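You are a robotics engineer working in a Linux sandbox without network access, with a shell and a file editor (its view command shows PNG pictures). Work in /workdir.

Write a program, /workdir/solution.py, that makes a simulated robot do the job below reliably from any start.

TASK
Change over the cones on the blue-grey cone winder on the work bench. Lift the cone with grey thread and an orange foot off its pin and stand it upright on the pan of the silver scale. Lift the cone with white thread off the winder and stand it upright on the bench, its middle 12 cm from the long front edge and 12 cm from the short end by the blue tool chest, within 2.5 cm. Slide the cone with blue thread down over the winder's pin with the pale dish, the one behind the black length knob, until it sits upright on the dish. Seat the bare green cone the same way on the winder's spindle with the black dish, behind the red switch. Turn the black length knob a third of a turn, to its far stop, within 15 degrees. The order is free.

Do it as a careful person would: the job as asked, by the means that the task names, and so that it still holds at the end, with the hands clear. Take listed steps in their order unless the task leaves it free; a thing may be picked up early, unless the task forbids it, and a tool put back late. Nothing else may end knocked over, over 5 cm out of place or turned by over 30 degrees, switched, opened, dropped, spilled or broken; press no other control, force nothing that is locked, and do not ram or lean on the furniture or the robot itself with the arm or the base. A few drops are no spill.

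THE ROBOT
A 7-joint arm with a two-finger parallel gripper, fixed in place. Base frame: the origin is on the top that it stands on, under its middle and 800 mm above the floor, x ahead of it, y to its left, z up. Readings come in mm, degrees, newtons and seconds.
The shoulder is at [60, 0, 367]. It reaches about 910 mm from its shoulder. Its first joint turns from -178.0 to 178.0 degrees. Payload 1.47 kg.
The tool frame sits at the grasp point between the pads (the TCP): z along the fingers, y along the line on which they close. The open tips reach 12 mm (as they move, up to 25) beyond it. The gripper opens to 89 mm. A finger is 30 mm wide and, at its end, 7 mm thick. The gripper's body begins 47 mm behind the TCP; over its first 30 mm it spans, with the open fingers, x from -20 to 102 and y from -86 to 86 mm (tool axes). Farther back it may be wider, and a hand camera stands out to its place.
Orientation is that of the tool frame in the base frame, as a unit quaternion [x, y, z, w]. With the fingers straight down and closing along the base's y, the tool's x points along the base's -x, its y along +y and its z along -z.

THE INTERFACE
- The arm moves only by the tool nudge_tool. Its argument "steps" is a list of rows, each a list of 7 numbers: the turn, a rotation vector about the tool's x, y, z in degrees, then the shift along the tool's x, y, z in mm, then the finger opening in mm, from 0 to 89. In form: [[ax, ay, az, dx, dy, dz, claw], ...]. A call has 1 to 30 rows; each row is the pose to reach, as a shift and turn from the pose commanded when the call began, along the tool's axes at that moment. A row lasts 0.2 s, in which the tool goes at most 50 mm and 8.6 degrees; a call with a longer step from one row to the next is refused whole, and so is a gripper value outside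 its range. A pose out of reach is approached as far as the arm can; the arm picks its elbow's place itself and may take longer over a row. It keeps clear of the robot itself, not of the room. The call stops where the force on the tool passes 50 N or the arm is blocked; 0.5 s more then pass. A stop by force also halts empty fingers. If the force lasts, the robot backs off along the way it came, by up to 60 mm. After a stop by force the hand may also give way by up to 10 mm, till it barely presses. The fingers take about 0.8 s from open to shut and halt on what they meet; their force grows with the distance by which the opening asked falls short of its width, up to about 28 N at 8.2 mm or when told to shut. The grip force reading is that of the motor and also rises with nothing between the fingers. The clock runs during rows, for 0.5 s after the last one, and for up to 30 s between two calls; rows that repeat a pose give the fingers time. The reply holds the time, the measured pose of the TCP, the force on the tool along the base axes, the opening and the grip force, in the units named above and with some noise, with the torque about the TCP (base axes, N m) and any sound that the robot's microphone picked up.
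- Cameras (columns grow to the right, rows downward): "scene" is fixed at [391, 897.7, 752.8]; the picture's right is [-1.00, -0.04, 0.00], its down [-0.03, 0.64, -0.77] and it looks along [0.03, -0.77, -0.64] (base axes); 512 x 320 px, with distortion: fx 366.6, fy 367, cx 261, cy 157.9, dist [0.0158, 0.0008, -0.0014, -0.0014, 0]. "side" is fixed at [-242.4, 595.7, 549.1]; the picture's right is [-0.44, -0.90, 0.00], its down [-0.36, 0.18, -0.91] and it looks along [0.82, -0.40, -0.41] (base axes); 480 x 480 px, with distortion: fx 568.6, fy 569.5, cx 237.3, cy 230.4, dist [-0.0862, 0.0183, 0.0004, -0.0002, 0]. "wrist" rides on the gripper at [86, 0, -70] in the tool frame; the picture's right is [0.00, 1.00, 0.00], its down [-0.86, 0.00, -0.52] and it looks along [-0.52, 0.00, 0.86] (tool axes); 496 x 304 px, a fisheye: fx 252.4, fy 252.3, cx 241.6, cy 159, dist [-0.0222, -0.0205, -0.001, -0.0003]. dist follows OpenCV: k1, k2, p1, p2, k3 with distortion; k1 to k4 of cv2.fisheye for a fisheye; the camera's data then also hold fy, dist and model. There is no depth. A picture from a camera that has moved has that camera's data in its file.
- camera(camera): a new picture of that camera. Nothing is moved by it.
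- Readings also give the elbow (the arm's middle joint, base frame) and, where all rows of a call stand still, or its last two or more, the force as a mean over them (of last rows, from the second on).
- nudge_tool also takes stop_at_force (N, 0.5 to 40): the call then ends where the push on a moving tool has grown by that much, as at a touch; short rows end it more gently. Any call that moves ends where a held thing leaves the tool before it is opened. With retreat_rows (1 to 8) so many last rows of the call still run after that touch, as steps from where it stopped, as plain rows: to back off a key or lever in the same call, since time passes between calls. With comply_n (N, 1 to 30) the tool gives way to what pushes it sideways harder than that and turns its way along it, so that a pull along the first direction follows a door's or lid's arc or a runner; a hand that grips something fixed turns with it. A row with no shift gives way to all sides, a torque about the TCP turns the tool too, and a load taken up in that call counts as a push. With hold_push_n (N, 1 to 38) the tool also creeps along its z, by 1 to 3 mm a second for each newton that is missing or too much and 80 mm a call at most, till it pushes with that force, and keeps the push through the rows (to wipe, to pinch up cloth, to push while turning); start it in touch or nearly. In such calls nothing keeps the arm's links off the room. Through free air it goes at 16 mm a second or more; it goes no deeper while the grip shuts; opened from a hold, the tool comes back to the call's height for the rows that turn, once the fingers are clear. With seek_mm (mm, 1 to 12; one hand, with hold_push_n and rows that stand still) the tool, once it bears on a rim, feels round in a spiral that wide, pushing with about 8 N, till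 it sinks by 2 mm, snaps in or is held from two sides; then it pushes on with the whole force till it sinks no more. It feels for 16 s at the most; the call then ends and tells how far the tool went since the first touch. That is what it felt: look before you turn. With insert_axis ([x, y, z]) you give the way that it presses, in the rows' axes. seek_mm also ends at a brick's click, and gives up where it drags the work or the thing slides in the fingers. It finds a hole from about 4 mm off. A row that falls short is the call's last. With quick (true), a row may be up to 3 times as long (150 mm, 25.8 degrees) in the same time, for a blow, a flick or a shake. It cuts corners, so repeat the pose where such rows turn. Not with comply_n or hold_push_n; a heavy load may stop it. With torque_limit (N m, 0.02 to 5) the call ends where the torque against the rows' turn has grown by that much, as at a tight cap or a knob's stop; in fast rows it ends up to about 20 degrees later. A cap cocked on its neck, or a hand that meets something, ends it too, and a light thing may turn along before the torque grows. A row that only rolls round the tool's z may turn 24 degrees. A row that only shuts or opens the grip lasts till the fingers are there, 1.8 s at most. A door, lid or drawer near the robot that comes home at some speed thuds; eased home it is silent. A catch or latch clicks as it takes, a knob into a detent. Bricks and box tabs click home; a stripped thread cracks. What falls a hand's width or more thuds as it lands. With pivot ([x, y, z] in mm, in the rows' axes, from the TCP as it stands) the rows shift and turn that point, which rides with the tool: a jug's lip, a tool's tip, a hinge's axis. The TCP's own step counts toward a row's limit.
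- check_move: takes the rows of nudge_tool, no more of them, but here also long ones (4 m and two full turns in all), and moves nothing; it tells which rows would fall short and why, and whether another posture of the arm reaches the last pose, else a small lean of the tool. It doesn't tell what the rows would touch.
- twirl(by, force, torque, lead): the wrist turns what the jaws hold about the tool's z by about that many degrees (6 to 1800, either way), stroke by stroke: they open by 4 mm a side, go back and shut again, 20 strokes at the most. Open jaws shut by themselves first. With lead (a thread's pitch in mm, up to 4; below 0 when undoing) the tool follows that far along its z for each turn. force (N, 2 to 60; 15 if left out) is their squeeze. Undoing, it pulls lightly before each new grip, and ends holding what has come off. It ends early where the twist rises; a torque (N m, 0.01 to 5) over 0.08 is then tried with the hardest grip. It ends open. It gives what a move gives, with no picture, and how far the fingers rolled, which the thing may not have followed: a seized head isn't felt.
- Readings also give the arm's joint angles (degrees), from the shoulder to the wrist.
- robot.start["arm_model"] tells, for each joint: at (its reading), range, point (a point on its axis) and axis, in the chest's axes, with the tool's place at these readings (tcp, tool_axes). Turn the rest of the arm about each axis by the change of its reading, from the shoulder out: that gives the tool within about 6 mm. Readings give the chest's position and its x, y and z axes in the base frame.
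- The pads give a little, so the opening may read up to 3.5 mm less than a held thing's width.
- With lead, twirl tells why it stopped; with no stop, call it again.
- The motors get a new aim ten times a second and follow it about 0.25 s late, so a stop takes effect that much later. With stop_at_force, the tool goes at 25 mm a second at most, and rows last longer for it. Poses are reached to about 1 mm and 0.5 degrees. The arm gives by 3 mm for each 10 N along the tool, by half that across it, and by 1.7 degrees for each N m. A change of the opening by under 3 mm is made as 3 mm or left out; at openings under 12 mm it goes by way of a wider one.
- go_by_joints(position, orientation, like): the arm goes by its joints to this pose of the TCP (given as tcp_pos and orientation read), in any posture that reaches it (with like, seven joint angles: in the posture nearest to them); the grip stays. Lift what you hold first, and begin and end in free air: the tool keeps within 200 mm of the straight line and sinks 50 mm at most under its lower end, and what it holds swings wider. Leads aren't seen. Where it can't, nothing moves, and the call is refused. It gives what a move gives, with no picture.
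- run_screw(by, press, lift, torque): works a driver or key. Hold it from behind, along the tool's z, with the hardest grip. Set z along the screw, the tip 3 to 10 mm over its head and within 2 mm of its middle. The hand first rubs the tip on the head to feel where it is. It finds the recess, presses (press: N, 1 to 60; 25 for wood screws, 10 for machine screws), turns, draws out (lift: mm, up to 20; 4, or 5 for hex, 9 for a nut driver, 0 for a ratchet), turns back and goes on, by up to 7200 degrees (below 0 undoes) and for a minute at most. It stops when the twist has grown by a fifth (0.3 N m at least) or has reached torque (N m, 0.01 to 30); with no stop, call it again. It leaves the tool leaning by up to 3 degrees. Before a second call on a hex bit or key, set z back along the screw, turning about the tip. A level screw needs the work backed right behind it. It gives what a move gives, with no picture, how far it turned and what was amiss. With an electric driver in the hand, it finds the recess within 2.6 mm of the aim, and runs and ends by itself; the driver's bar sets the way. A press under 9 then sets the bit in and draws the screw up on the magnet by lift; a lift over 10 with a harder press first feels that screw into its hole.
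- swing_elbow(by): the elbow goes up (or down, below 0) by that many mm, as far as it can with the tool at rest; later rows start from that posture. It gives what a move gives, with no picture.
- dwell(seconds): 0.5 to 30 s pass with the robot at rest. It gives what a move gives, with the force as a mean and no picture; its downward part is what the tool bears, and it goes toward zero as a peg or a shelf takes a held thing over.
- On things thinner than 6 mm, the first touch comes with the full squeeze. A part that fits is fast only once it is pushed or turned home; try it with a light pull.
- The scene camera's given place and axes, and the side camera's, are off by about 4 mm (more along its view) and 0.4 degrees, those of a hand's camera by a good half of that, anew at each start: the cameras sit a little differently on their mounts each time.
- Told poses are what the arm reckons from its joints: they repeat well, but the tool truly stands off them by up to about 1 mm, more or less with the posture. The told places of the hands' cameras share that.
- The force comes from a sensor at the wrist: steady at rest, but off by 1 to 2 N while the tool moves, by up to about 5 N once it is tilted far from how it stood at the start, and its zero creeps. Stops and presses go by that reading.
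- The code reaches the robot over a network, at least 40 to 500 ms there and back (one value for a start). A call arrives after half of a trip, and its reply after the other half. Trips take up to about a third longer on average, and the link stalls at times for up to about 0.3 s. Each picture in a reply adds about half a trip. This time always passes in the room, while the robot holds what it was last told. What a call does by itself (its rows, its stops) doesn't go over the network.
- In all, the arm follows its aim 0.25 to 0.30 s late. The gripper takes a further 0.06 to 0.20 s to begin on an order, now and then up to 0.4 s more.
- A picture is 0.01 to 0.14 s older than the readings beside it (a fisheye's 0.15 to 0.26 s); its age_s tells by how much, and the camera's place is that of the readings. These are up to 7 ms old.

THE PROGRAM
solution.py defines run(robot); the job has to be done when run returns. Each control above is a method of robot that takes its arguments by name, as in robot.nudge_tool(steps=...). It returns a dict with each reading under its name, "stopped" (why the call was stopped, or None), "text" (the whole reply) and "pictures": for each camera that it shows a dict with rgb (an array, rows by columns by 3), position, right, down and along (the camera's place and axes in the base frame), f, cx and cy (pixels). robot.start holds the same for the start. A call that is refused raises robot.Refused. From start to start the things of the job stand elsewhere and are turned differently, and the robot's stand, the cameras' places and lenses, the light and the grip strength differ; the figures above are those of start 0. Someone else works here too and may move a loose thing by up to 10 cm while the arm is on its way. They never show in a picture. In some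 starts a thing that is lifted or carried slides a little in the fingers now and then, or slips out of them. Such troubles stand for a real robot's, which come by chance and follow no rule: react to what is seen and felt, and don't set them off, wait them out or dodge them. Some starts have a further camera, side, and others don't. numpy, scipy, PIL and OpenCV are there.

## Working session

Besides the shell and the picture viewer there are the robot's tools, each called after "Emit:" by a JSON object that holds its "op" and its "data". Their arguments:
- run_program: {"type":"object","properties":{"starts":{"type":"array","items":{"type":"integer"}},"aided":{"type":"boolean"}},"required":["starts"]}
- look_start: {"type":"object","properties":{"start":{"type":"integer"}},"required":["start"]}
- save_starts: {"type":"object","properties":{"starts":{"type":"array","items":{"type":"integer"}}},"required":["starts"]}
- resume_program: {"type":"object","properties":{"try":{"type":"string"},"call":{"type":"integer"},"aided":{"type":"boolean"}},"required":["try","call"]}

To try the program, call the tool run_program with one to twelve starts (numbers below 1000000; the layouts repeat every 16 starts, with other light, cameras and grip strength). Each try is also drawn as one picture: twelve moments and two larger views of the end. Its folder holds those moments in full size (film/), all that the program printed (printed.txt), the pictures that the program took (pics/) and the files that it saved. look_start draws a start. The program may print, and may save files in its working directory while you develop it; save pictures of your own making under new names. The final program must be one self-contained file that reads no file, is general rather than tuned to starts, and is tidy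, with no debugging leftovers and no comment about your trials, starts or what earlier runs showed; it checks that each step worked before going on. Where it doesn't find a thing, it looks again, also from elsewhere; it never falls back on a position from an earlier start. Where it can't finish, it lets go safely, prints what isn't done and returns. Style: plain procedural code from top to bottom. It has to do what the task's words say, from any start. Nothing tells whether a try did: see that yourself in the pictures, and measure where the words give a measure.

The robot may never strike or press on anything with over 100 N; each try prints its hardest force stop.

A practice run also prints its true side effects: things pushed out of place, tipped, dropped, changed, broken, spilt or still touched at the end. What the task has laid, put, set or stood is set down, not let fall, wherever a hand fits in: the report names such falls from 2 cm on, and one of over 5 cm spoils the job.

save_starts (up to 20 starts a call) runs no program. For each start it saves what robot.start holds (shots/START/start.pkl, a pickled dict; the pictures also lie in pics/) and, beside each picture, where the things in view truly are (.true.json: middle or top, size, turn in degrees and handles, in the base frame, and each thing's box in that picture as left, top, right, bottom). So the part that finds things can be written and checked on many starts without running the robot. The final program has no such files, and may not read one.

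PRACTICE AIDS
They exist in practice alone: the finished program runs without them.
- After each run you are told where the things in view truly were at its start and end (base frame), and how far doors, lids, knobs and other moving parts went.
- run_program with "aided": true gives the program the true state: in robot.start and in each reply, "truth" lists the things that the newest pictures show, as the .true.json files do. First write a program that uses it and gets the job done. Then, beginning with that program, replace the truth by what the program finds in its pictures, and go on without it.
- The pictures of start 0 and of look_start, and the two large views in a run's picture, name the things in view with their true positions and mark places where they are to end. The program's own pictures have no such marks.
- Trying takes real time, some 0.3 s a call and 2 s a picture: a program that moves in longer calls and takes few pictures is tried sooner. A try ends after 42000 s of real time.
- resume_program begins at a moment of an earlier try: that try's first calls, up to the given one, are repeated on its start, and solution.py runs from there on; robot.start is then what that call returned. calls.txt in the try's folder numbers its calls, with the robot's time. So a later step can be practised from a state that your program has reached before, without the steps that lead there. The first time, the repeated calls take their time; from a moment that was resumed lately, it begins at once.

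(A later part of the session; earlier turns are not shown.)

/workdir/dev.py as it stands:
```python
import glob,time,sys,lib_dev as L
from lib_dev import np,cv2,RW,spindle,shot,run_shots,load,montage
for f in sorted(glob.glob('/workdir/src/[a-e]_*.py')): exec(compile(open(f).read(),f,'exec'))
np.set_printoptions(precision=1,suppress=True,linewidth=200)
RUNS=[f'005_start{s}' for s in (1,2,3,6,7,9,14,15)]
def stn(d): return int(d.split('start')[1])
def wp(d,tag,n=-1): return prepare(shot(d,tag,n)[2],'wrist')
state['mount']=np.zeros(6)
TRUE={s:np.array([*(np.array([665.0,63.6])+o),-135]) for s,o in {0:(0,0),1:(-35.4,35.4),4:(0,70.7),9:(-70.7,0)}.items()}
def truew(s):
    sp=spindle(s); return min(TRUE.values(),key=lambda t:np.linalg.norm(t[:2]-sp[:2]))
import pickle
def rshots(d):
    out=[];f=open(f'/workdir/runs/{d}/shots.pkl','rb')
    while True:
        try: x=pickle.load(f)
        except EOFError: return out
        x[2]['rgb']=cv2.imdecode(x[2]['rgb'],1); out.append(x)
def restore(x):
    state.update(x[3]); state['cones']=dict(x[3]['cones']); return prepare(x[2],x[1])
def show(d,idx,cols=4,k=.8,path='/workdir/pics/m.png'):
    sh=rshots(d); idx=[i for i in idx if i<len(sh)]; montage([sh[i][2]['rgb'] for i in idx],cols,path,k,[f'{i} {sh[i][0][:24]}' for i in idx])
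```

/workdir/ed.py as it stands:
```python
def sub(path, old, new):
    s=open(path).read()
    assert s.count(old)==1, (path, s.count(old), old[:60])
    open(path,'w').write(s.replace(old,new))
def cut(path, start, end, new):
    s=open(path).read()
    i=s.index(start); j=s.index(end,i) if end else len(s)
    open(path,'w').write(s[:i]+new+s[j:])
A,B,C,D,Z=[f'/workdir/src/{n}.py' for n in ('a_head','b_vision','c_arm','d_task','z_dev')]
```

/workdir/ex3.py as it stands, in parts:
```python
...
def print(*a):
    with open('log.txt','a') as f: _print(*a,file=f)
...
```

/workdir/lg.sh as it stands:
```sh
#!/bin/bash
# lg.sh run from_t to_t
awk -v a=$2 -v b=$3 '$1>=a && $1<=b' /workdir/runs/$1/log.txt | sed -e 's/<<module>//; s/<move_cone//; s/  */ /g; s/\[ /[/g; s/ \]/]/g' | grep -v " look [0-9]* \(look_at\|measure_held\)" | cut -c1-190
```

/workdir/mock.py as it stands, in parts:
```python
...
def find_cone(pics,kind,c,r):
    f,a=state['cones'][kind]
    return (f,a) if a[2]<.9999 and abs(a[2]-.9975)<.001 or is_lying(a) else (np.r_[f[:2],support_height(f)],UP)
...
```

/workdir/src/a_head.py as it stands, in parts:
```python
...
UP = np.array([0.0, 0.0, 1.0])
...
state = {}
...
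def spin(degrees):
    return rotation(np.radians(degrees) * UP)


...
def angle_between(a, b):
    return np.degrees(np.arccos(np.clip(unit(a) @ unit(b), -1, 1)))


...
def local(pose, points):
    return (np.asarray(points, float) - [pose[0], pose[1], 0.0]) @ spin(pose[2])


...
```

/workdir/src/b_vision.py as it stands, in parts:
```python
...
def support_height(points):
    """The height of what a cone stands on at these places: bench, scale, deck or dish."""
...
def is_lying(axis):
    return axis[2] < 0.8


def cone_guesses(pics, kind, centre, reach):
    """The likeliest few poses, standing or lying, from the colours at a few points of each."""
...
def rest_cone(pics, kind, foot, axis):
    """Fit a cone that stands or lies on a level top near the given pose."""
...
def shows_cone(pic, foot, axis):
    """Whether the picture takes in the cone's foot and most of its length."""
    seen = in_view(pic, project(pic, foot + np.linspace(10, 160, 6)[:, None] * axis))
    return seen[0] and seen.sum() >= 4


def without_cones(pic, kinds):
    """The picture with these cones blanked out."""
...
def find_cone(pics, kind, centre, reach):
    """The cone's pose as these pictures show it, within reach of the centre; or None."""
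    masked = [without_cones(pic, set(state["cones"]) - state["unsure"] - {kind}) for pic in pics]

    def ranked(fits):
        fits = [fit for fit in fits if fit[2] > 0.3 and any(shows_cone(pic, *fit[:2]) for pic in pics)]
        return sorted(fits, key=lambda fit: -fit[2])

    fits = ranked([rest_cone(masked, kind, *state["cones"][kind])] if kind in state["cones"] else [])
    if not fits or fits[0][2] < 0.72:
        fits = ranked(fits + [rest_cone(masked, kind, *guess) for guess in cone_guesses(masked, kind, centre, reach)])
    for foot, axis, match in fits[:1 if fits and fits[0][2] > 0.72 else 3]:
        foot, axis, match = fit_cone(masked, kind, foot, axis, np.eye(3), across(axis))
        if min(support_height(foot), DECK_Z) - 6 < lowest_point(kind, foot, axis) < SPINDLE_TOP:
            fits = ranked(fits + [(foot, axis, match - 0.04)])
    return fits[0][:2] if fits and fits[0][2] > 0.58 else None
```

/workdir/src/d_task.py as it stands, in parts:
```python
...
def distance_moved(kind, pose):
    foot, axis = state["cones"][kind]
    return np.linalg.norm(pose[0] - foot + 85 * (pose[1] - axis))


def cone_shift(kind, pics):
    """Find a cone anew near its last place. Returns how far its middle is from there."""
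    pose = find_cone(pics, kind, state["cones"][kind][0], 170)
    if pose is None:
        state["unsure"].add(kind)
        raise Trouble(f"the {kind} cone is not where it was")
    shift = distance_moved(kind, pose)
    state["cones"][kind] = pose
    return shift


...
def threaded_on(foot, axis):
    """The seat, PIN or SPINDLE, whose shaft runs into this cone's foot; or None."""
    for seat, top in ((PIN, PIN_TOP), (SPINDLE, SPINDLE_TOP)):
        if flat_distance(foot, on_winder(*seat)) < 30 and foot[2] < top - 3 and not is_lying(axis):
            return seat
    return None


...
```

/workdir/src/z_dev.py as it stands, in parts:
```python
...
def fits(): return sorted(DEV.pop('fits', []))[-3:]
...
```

```bash
cd /workdir && cat > t20.py <<'EOF'
exec(open('dev.py').read())
d='010_start205'
sh=rshots(d)
for i in range(26,36): print(i,sh[i][0],sh[i][1])
show(d,[26,28,29,30,31,32,33,34],cols=4,k=.9)
for i in (28,29,30,31):
    pic=restore(sh[i])
    kind='green'
    masked=[without_cones(pic,set(state['cones'])-state['unsure']-{kind})]
    prior=rest_cone(masked,kind,*state['cones'][kind])
    print(i,'prior',local(state['winder'],prior[0]),prior[1],round(prior[2],2))
    for g in cone_guesses(masked,kind,state['cones'][kind][0],170):
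        f=rest_cone(masked,kind,*g)
        print('    ',local(state['winder'],f[0]),np.round(f[1]*100),round(f[2],3), shows_cone(pic,*f[:2]))
EOF
python3 t20.py
```

```text
26 look_at_cone<approach<take wrist
27 look_at_cone<approach<take wrist
28 look_at_cone<approach<take wrist
29 look_at_cone<approach<take wrist
30 look_at_cone<approach<take wrist
31 look_at_cone<approach<take wrist
32 glance_round<take<<module> scene
33 look_from<search<<module> wrist
34 look_from<search<<module> wrist
35 look_at_cone<approach<take wrist
28 prior [  16.6 -311.1    0. ] [0. 0. 1.] 0.94
     [  16.8 -311.2    0. ] [  0.   0. 100.] 0.938 False
     [  16.7 -311.     0. ] [  0.   0. 100.] 0.939 False
     [  16.8 -311.2    0. ] [  0.   0. 100.] 0.938 False
     [  16.8 -311.2    0. ] [  0.   0. 100.] 0.938 False
     [  38.7 -338.1   46. ] [ 98.  -7. -21.] 0.746 True
     [  35.2 -340.2   46. ] [ 95. -23. -21.] 0.741 False
     [  38.8 -337.9   46. ] [ 98.  -6. -21.] 0.743 True
     [  36.3 -339.6   46. ] [ 95. -22. -21.] 0.74 True
     [  31.8 -325.8   46. ] [ 74.  64. -21.] -0.678 True
29 prior [  38.6 -337.4   46. ] [ 1.  -0.1 -0.2] 0.75
     [  16.5 -311.     0. ] [  0.   0. 100.] 0.942 False
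     [  16.7 -311.2    0. ] [  0.   0. 100.] 0.939 False
     [  16.5 -311.     0. ] [  0.   0. 100.] 0.94 False
     [  38.8 -338.    46. ] [ 98.  -7. -21.] 0.746 True
     [  36. -340.   46.] [ 95. -22. -21.] 0.741 True
     [  38.7 -337.6   46. ] [ 98.  -6. -21.] 0.745 True
     [  31.6 -326.    46. ] [ 75.  63. -21.] -0.682 True
     [  36.  -340.3   46. ] [ 95. -22. -21.] 0.741 True
30 prior [  35.7 -329.    46. ] [ 1.  -0.  -0.2] 0.85
     [  16.4 -310.8    0. ] [  0.   0. 100.] 0.937 True
     [  16.5 -310.8    0. ] [  0.   0. 100.] 0.936 True
     [  16.3 -310.8    0. ] [  0.   0. 100.] 0.937 True
     [ -67.1 -247.9   46. ] [-96. -16. -21.] 0.273 True
     [  35.7 -329.    46. ] [ 98.  -4. -21.] 0.853 True
     [  37.6 -326.9   46. ] [ 97.  13. -21.] 0.855 True
     [  36.2 -329.6   46. ] [ 98.  -4. -21.] 0.851 True
     [ -67.3 -248.9   46. ] [-96. -18. -21.] 0.289 True
31 prior [  35.9 -329.3   46. ] [ 1.  -0.  -0.2] 0.85
     [  16.5 -310.7    0. ] [  0.   0. 100.] 0.937 True
     [  16.4 -310.9    0. ] [  0.   0. 100.] 0.938 True
     [  16.5 -310.8    0. ] [  0.   0. 100.] 0.938 True
     [  36.9 -327.1   46. ] [ 97.  12. -21.] 0.854 True
     [ -67.9 -249.6   46. ] [-96. -20. -21.] 0.297 True
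     [  37.5 -327.4   46. ] [ 97.  12. -21.] 0.853 True
     [ -67.7 -249.3   46. ] [-96. -19. -21.] 0.294 True
     [  35.6 -329.2   46. ] [ 98.  -5. -21.] 0.851 True
```

View /workdir/pics/m.png

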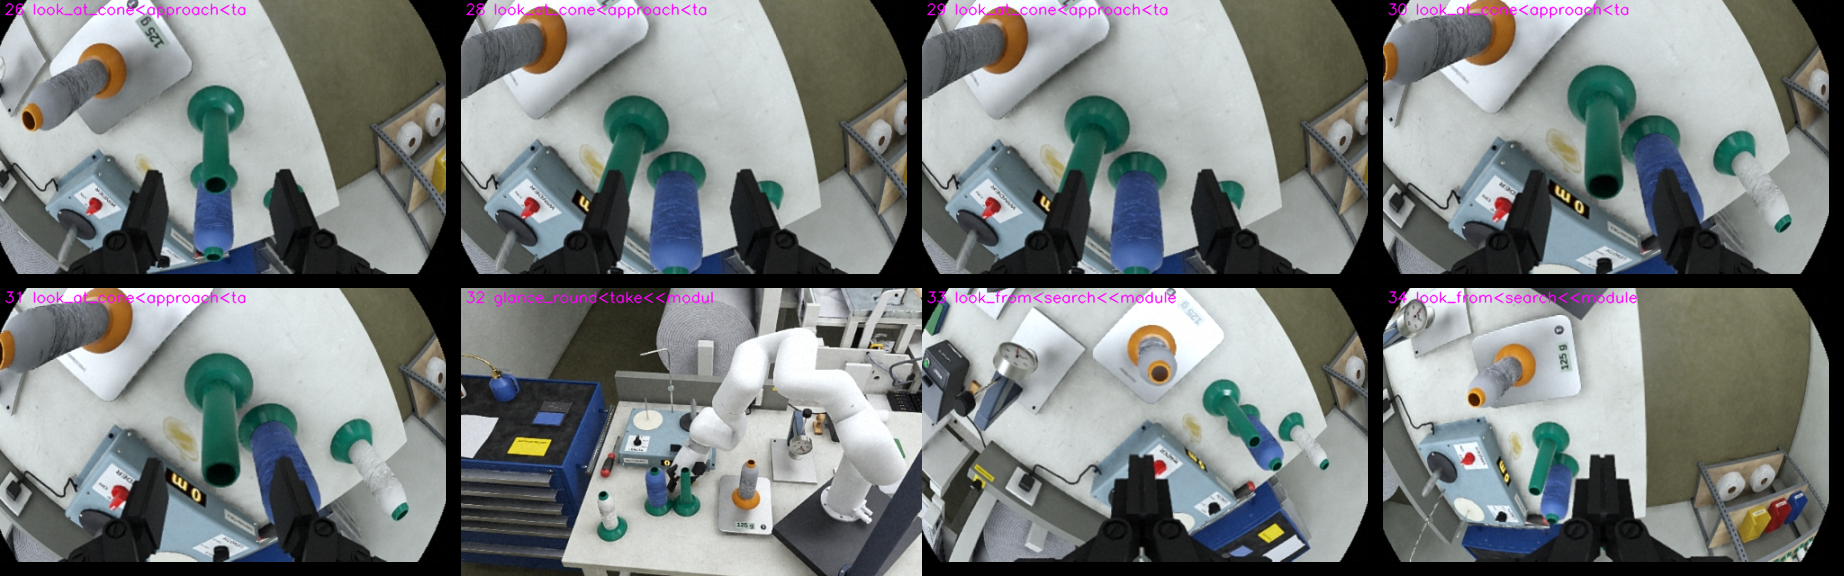

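```bash
cd /workdir && cat > e1.py <<'EOF'
exec(open('ed.py').read())
sub(B,"""    if not fits or fits[0][2] < 0.72:
""","""    if not fits or fits[0][2] < 0.72 or is_lying(fits[0][1]):
""")
sub(D,'''    """Find a cone anew near its last place. Returns how far its middle is from there."""
    pose = find_cone(pics, kind, state["cones"][kind][0], 170)
    if pose is None:
''','''    """Find a cone anew near its last place. Returns how far its middle is from there.

    From one side a standing cone can look like a lying one, so a cone that seems to have fallen counts as lost.
    """
    foot, axis = state["cones"][kind]
    pose = find_cone(pics, kind, foot, 170)
    if pose is None or (is_lying(pose[1]) and not is_lying(axis)):
''')
EOF
python3 e1.py && cat > t21.py <<'EOF'
exec(open('dev.py').read())
d='010_start205'
sh=rshots(d)
for i in (28,29,30,31):
    pic=restore(sh[i])
    r=find_cone([pic],'green',state['cones']['green'][0],170)
    print(i, r and (local(state['winder'],r[0]),r[1]))
EOF
python3 t21.py; t=100; ./lg.sh 010_start211 70 135
```

```text
28 (array([  38.7, -338.1,   46. ]), array([ 1. , -0.1, -0.2]))
29 (array([  38.6, -337.4,   46. ]), array([ 1. , -0.1, -0.2]))
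30 (array([  16.4, -310.8,    0. ]), array([0., 0., 1.]))
31 (array([  16.5, -310.8,    0. ]), array([0., 0., 1.]))
 71.6 #37 travel<approach<take n 6 [-134.5 -76.2 183.4] yaw -20 pitch 35 F [-1.7, -1.1, 0.5] w 68.8 q [63 50 -50 102 -63 10 -62] 
 71.6 find_cone ('white', 1, [0.9, 0.91], '[-171.3 1.4 79.] tilt 0.0 ') (0.1s)
 71.6 find_cone ('white', 1, [0.9, 0.91], '[-171.2 1.3 79.] tilt 0.0 ') (0.1s)
 71.6 find_cone ('white', 2, [0.9, 0.9], '[-171. 1.3 79.] tilt 0.0 ') (0.2s)
 71.6 best_pose yaw -20 pitch 35 z 169 open 69 gap 26.0 (0.1s)
 71.6 plan_route [[-135, -76, 184], [-135, -76, 184]] gap 49 (0.0s)
 74.9 #40 travel<take n 1 [-135.1 -74.8 184.7] yaw -20 pitch 35 F [-2.3, -0.9, 0.5] w 68.8 q [63 50 -49 102 -63 10 -62] 
 79.2 #41 take<_run_code n 9 [-171.1 -0. 168.2] yaw -20 pitch 35 F [-2.4, -1.0, 0.8] w 68.8 q [45 58 -40 86 -57 10 -74] 
 79.2 #42 look 18 glance_round<take
 79.2 find_cone ('green', 1, [0.89, 0.89], '[9.3 -381.8 0.] tilt 0.0 ') (0.1s)
 79.2 find_cone ('blue', 1, [0.85, 0.85], '[-111.2 -299.4 0.] tilt 0.0 ') (0.1s)
 79.2 find_cone ('grey', 1, [0.84, 0.84], '[184.7 -276. 18.] tilt 0.0 ') (0.1s)
 79.2 #43 look 19 take<_run_code
 83.4 #44 set_fingers<take n 1 [-171.4 0.4 167.9] yaw -20 pitch 35 F [-1.9, -1.2, 0.9] w 41.3 q [45 58 -39 85 -57 10 -74] 
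 87.5 #45 lift_clear<_run_code n 14 [-169.9 -1.1 248.8] yaw -20 pitch 35 F [-2.0, -1.2, -0.2] w 41.3 q [44 46 -34 89 -55 16 -84] 
 87.5 measure_held ([0.92, 0.94], '[73.2 0. 49.4] pitch 35.0 foot [-169.2 -2.9 160.5] tilt 0.3 ') (0.1s)
 91.6 #47 lift_clear<_run_code n 10 [-153.8 -33.4 291.7] yaw -20 pitch 25 F [-2.0, -1.4, 0.0] w 41.3 q [63 45 -54 98 -68 14 -64] 
 91.6 measure_held ([0.95], '[73.7 0. 50.1] pitch 35.0 foot [-159.3 -20.2 203.8] tilt 10.0 ') (0.1s)
 94.4 #49 lift_clear<_run_code n 5 [-125.4 -95. 294.3] yaw -20 pitch 25 F [-2.3, -1.3, 0.0] w 41.3 q [77 40 -60 109 -72 18 -57] 
 94.4 measure_held ([0.96], '[73.5 0. 49.9] pitch 35.0 foot [-131.9 -82. 206.7] tilt 10.2 ') (0.1s)
 94.4 best_pose yaw 10 pitch 35 z 89 open 63 gap 40.7 (0.0s)
 97.1 #51 travel<put n 0 [-125.7 -94.5 294.8] yaw -20 pitch 25 F [-2.1, -1.2, 0.0] w 41.3 q [43 25 -16 108 -93 38 -53] 
 97.1 plan_route [[-207, -158, 260], [-240, -278, 195], [-214, -414, 124]] gap 34 (0.4s)
100.6 #52 travel<put n 11 [-215.2 -416.2 129.2] yaw 10 pitch 34 F [-0.2, -1.5, 7.0] w 40.3 q [57 46 -4 95 -99 34 -47] 
100.6 TROUBLE the white cone has slid in the fingers
100.6 best_pose yaw 12 pitch 42 z 131 open 63 gap 46.7 (0.0s)
100.6 plan_route [[-194, -424, 138], [-129, -447, 166]] gap -1 (0.0s)
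103.9 #54 travel<park<let_go n 3 [-129.3 -445.3 163.1] yaw 12 pitch 43 F [-0.5, -0.9, 0.4] w 40.3 q [57 30 -1 115 -93 31 -53] 
106.6 #55 set_down<park<let_go n 24 [-129.3 -446. 137.7] yaw 12 pitch 43 F [-0.6, -0.9, 1.6] w 40.3 q [58 33 -1 113 -96 31 -48] stopped in row 9: the force on the tool changed by as much a
108.9 #56 set_fingers<release<set_down n 1 [-127.8 -445.5 137.4] yaw 12 pitch 43 F [-0.6, -0.5, 1.1] w 62.7 q [58 33 -1 114 -96 31 -48] 
110.9 #57 release<set_down<park n 6 [-56.5 -492.4 152.6] yaw 12 pitch 43 F [-0.4, -0.9, 1.5] w 62.4 q [63 24 3 126 -93 37 -45] 
110.9 #58 look 24 release<set_down<park
110.9 find_cone ('white', 1, [0.9, 0.9, 0.92], '[-137.5 -437. 0.] tilt 0.0 ') (0.1s)
110.9 next_step white (0.0s)
110.9 best_pose yaw 12 pitch 35 z 90 open 69 gap 38.4 (0.1s)
110.9 plan_route [[-56, -492, 172], [-53, -491, 230]] gap 50 (0.0s)
113.8 #59 travel<approach<take n 4 [-54.1 -490.6 230.6] yaw 12 pitch 65 F [0.1, -0.5, 0.7] w 68.5 q [49 12 12 124 -41 33 -99] 
113.8 find_cone ('white', 1, [0.86, 0.91], '[-137. -436.9 -2.1] tilt 2.4 ') (0.1s)
113.8 find_cone ('white', 1, [0.87, 0.91], '[-137.2 -437.3 -1.9] tilt 2.3 ') (0.1s)
113.8 best_pose yaw 12 pitch 37 z 88 open 69 gap 38.5 (0.1s)
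113.8 plan_route [[-58, -488, 199], [-69, -481, 103]] gap 39 (0.0s)
117.9 #62 travel<approach<take n 5 [-68.4 -481.6 103.1] yaw 12 pitch 37 F [-0.4, -1.0, 1.1] w 68.8 q [66 33 0 122 -105 42 -31] 
117.9 find_cone ('white', 1, [0.91, 0.92], '[-137.7 -437.1 0.] tilt 0.0 ') (0.1s)
117.9 find_cone ('white', 1, [0.91, 0.93], '[-137.9 -437. 0.] tilt 0.0 ') (0.1s)
117.9 find_cone ('white', 2, [0.9, 0.91], '[-137.8 -436.8 0.] tilt 0.0 ') (0.2s)
117.9 best_pose yaw 12 pitch 35 z 90 open 69 gap 38.5 (0.1s)
117.9 plan_route [[-68, -482, 104], [-66, -483, 105]] gap 40 (0.0s)
121.2 #65 travel<take n 1 [-67. -482.8 104.8] yaw 12 pitch 35 F [-0.7, -1.0, 1.3] w 68.5 q [67 33 0 123 -106 45 -29] 
125.5 #66 take<_run_code n 9 [-136.9 -436.5 88.7] yaw 11 pitch 35 F [-0.6, -0.7, 1.2] w 68.5 q [62 42 -4 110 -109 38 -32] 
125.5 #67 look 29 glance_round<take
125.5 find_cone ('green', 1, [-0.48, -0.46, 0.0], None) (0.1s)
125.5 find_cone ('blue', 1, [0.0], None) (0.0s)
125.5 find_cone ('grey', 1, [0.84, 0.84], '[184.7 -276. 18.] tilt 0.0 ') (0.1s)
125.5 #68 look 30 take<_run_code
129.6 #69 set_fingers<take n 1 [-136.6 -436.7 88.7] yaw 12 pitch 35 F [-0.6, -0.8, 1.2] w 41.6 q [62 42 -4 110 -109 38 -32] 
132.3 #70 lift_clear<_run_code n 5 [-136.7 -436.6 127.] yaw 12 pitch 35 F [-0.6, -1.1, 0.6] w 41.6 q [62 36 -3 112 -106 37 -37] 
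132.3 measure_held ([0.93, 0.94], '[73. 0. 49.4] pitch 35.0 foot [-135.3 -437.2 38.9] tilt 0.2 ') (0.1s)
132.3 best_pose yaw 10 pitch 35 z 88 open 63 gap 40.0 (0.0s)
132.3 plan_route [[-156, -431, 126], [-214, -414, 123]] gap 34 (0.0s)
134.7 #72 travel<put n 3 [-215.1 -414.8 123.5] yaw 10 pitch 35 F [-0.7, -0.9, 0.4] w 41.6 q [57 47 -3 95 -99 34 -48] 
134.7 measure_held ([0.94], '[73.5 -0. 50.] pitch 35.0 foot [-213.9 -416.2 34.6] tilt 0.5 ') (0.1s)
```

```bash
cd /workdir && grep -n "is_lying(fits\[0\]\[1\])" src/b_vision.py && sed -n '/^def cone_shift/,/^def glance_round/p' src/d_task.py && ./build.sh dev && cat runmock.sh && sed -n 1,80p t9.py
```

```text
451:    if not fits or fits[0][2] < 0.72 or is_lying(fits[0][1]):
def cone_shift(kind, pics):
    """Find a cone anew near its last place. Returns how far its middle is from there.

    From one side a standing cone can look like a lying one, so a cone that seems to have fallen counts as lost.
    """
    foot, axis = state["cones"][kind]
    pose = find_cone(pics, kind, foot, 170)
    if pose is None or (is_lying(pose[1]) and not is_lying(axis)):
        state["unsure"].add(kind)
        raise Trouble(f"the {kind} cone is not where it was")
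    shift = distance_moved(kind, pose)
    state["cones"][kind] = pose
    return shift


def look_at_cone(kind):
    """Look till the cone is seen at rest. Returns the picture and whether it had been moved."""
    moved = False
    for count in range(8):
        pic = look()
        shift = cone_shift(kind, [pic])
        moved = moved or shift > 15
        if count and shift < 5:
            break
    return pic, moved


def glance_round(kinds):
1591 solution.py
export OMP_NUM_THREADS=1 OPENBLAS_NUM_THREADS=1; (python3 t10.py $1 $3 > /tmp/g.txt 2>&1 &  python3 t10.py $2 $3 > /tmp/w.txt 2>&1; wait); cat /tmp/g.txt /tmp/w.txt > /tmp/a.txt; grep -c True /tmp/a.txt; grep -c False /tmp/a.txt; awk '!/ True / || /short/ || $10<8 || $14>9' /tmp/a.txt | uniq -c | cut -c6-210
exec(open('mock.py').read())
if sys.argv[1]=='w': ORDER=('grey','white','green','blue','knob')
for s in range(16):
    setup(s); report(s,play())
```

```bash
cd /workdir && nproc && cat > t22.py <<'EOF'
exec(open('dev.py').read())
rng=np.random.default_rng(int(sys.argv[1]))
cnt={}
for s in sys.argv[2:]:
    d='010_start'+s
    sh=rshots(d)
    for i,x in enumerate(sh):
        if x[1]!='wrist' or x[3]['winder'] is None or x[3]['held'] or i%2: continue
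        pic=restore(x)
        for kind in list(state['cones']):
            if kind in state['unsure']: continue
            true=state['cones'][kind]
            if threaded_on(*true): continue
            off=spin(rng.uniform(0,360))@[rng.uniform(30,100),0,0]
            f=true[0]+off; f[2]=support_height(f)
            if not shows_cone(pic,f,UP): continue
            state['cones'][kind]=(f,UP)
            r=find_cone([pic],kind,f,170)
            state['cones'][kind]=true
            if r is None: c='none'
            elif is_lying(r[1]): c='lying'
            else:
                e=distance_moved(kind,r); c='ok' if e<15 else 'wrong'
            cnt[c]=cnt.get(c,0)+1
            if c in('wrong','lying'): print(d,i,x[0][:25],kind,c,local(state['winder'],true[0]),local(state['winder'],r[0]),'tilt %.0f'%angle_between(r[1],UP),flush=True)
print(cnt)
EOF
export OMP_NUM_THREADS=1 OPENBLAS_NUM_THREADS=1; (python3 t22.py 1 200 201 202 203 204 205 > /tmp/1.txt 2>&1 & python3 t22.py 2 206 207 208 209 210 211 > /tmp/2.txt 2>&1; wait); cat /tmp/1.txt /tmp/2.txt
```

```text
2
010_start205 28 look_at_cone<approach<tak green lying [  33.  -389.2    0. ] [  39.  -337.7   46. ] tilt 102
010_start205 30 look_at_cone<approach<tak green wrong [  38.6 -337.4   46. ] [  16.5 -310.9    0. ] tilt 0
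010_start205 38 look_at_cone<approach<tak blue lying [ -84.9 -315.     0. ] [ -11.4 -303.8   46. ] tilt 97
010_start205 40 take<<module><_run_code blue lying [ -84.9 -315.     0. ] [ -25.6 -275.1   46. ] tilt 97
{'ok': 89, 'none': 5, 'lying': 3, 'wrong': 1}
010_start208 28 look_at_cone<approach<tak green wrong [  38.5 -478.9    0. ] [ -51.5 -463.2    0. ] tilt 0
{'ok': 99, 'none': 5, 'wrong': 1}
```

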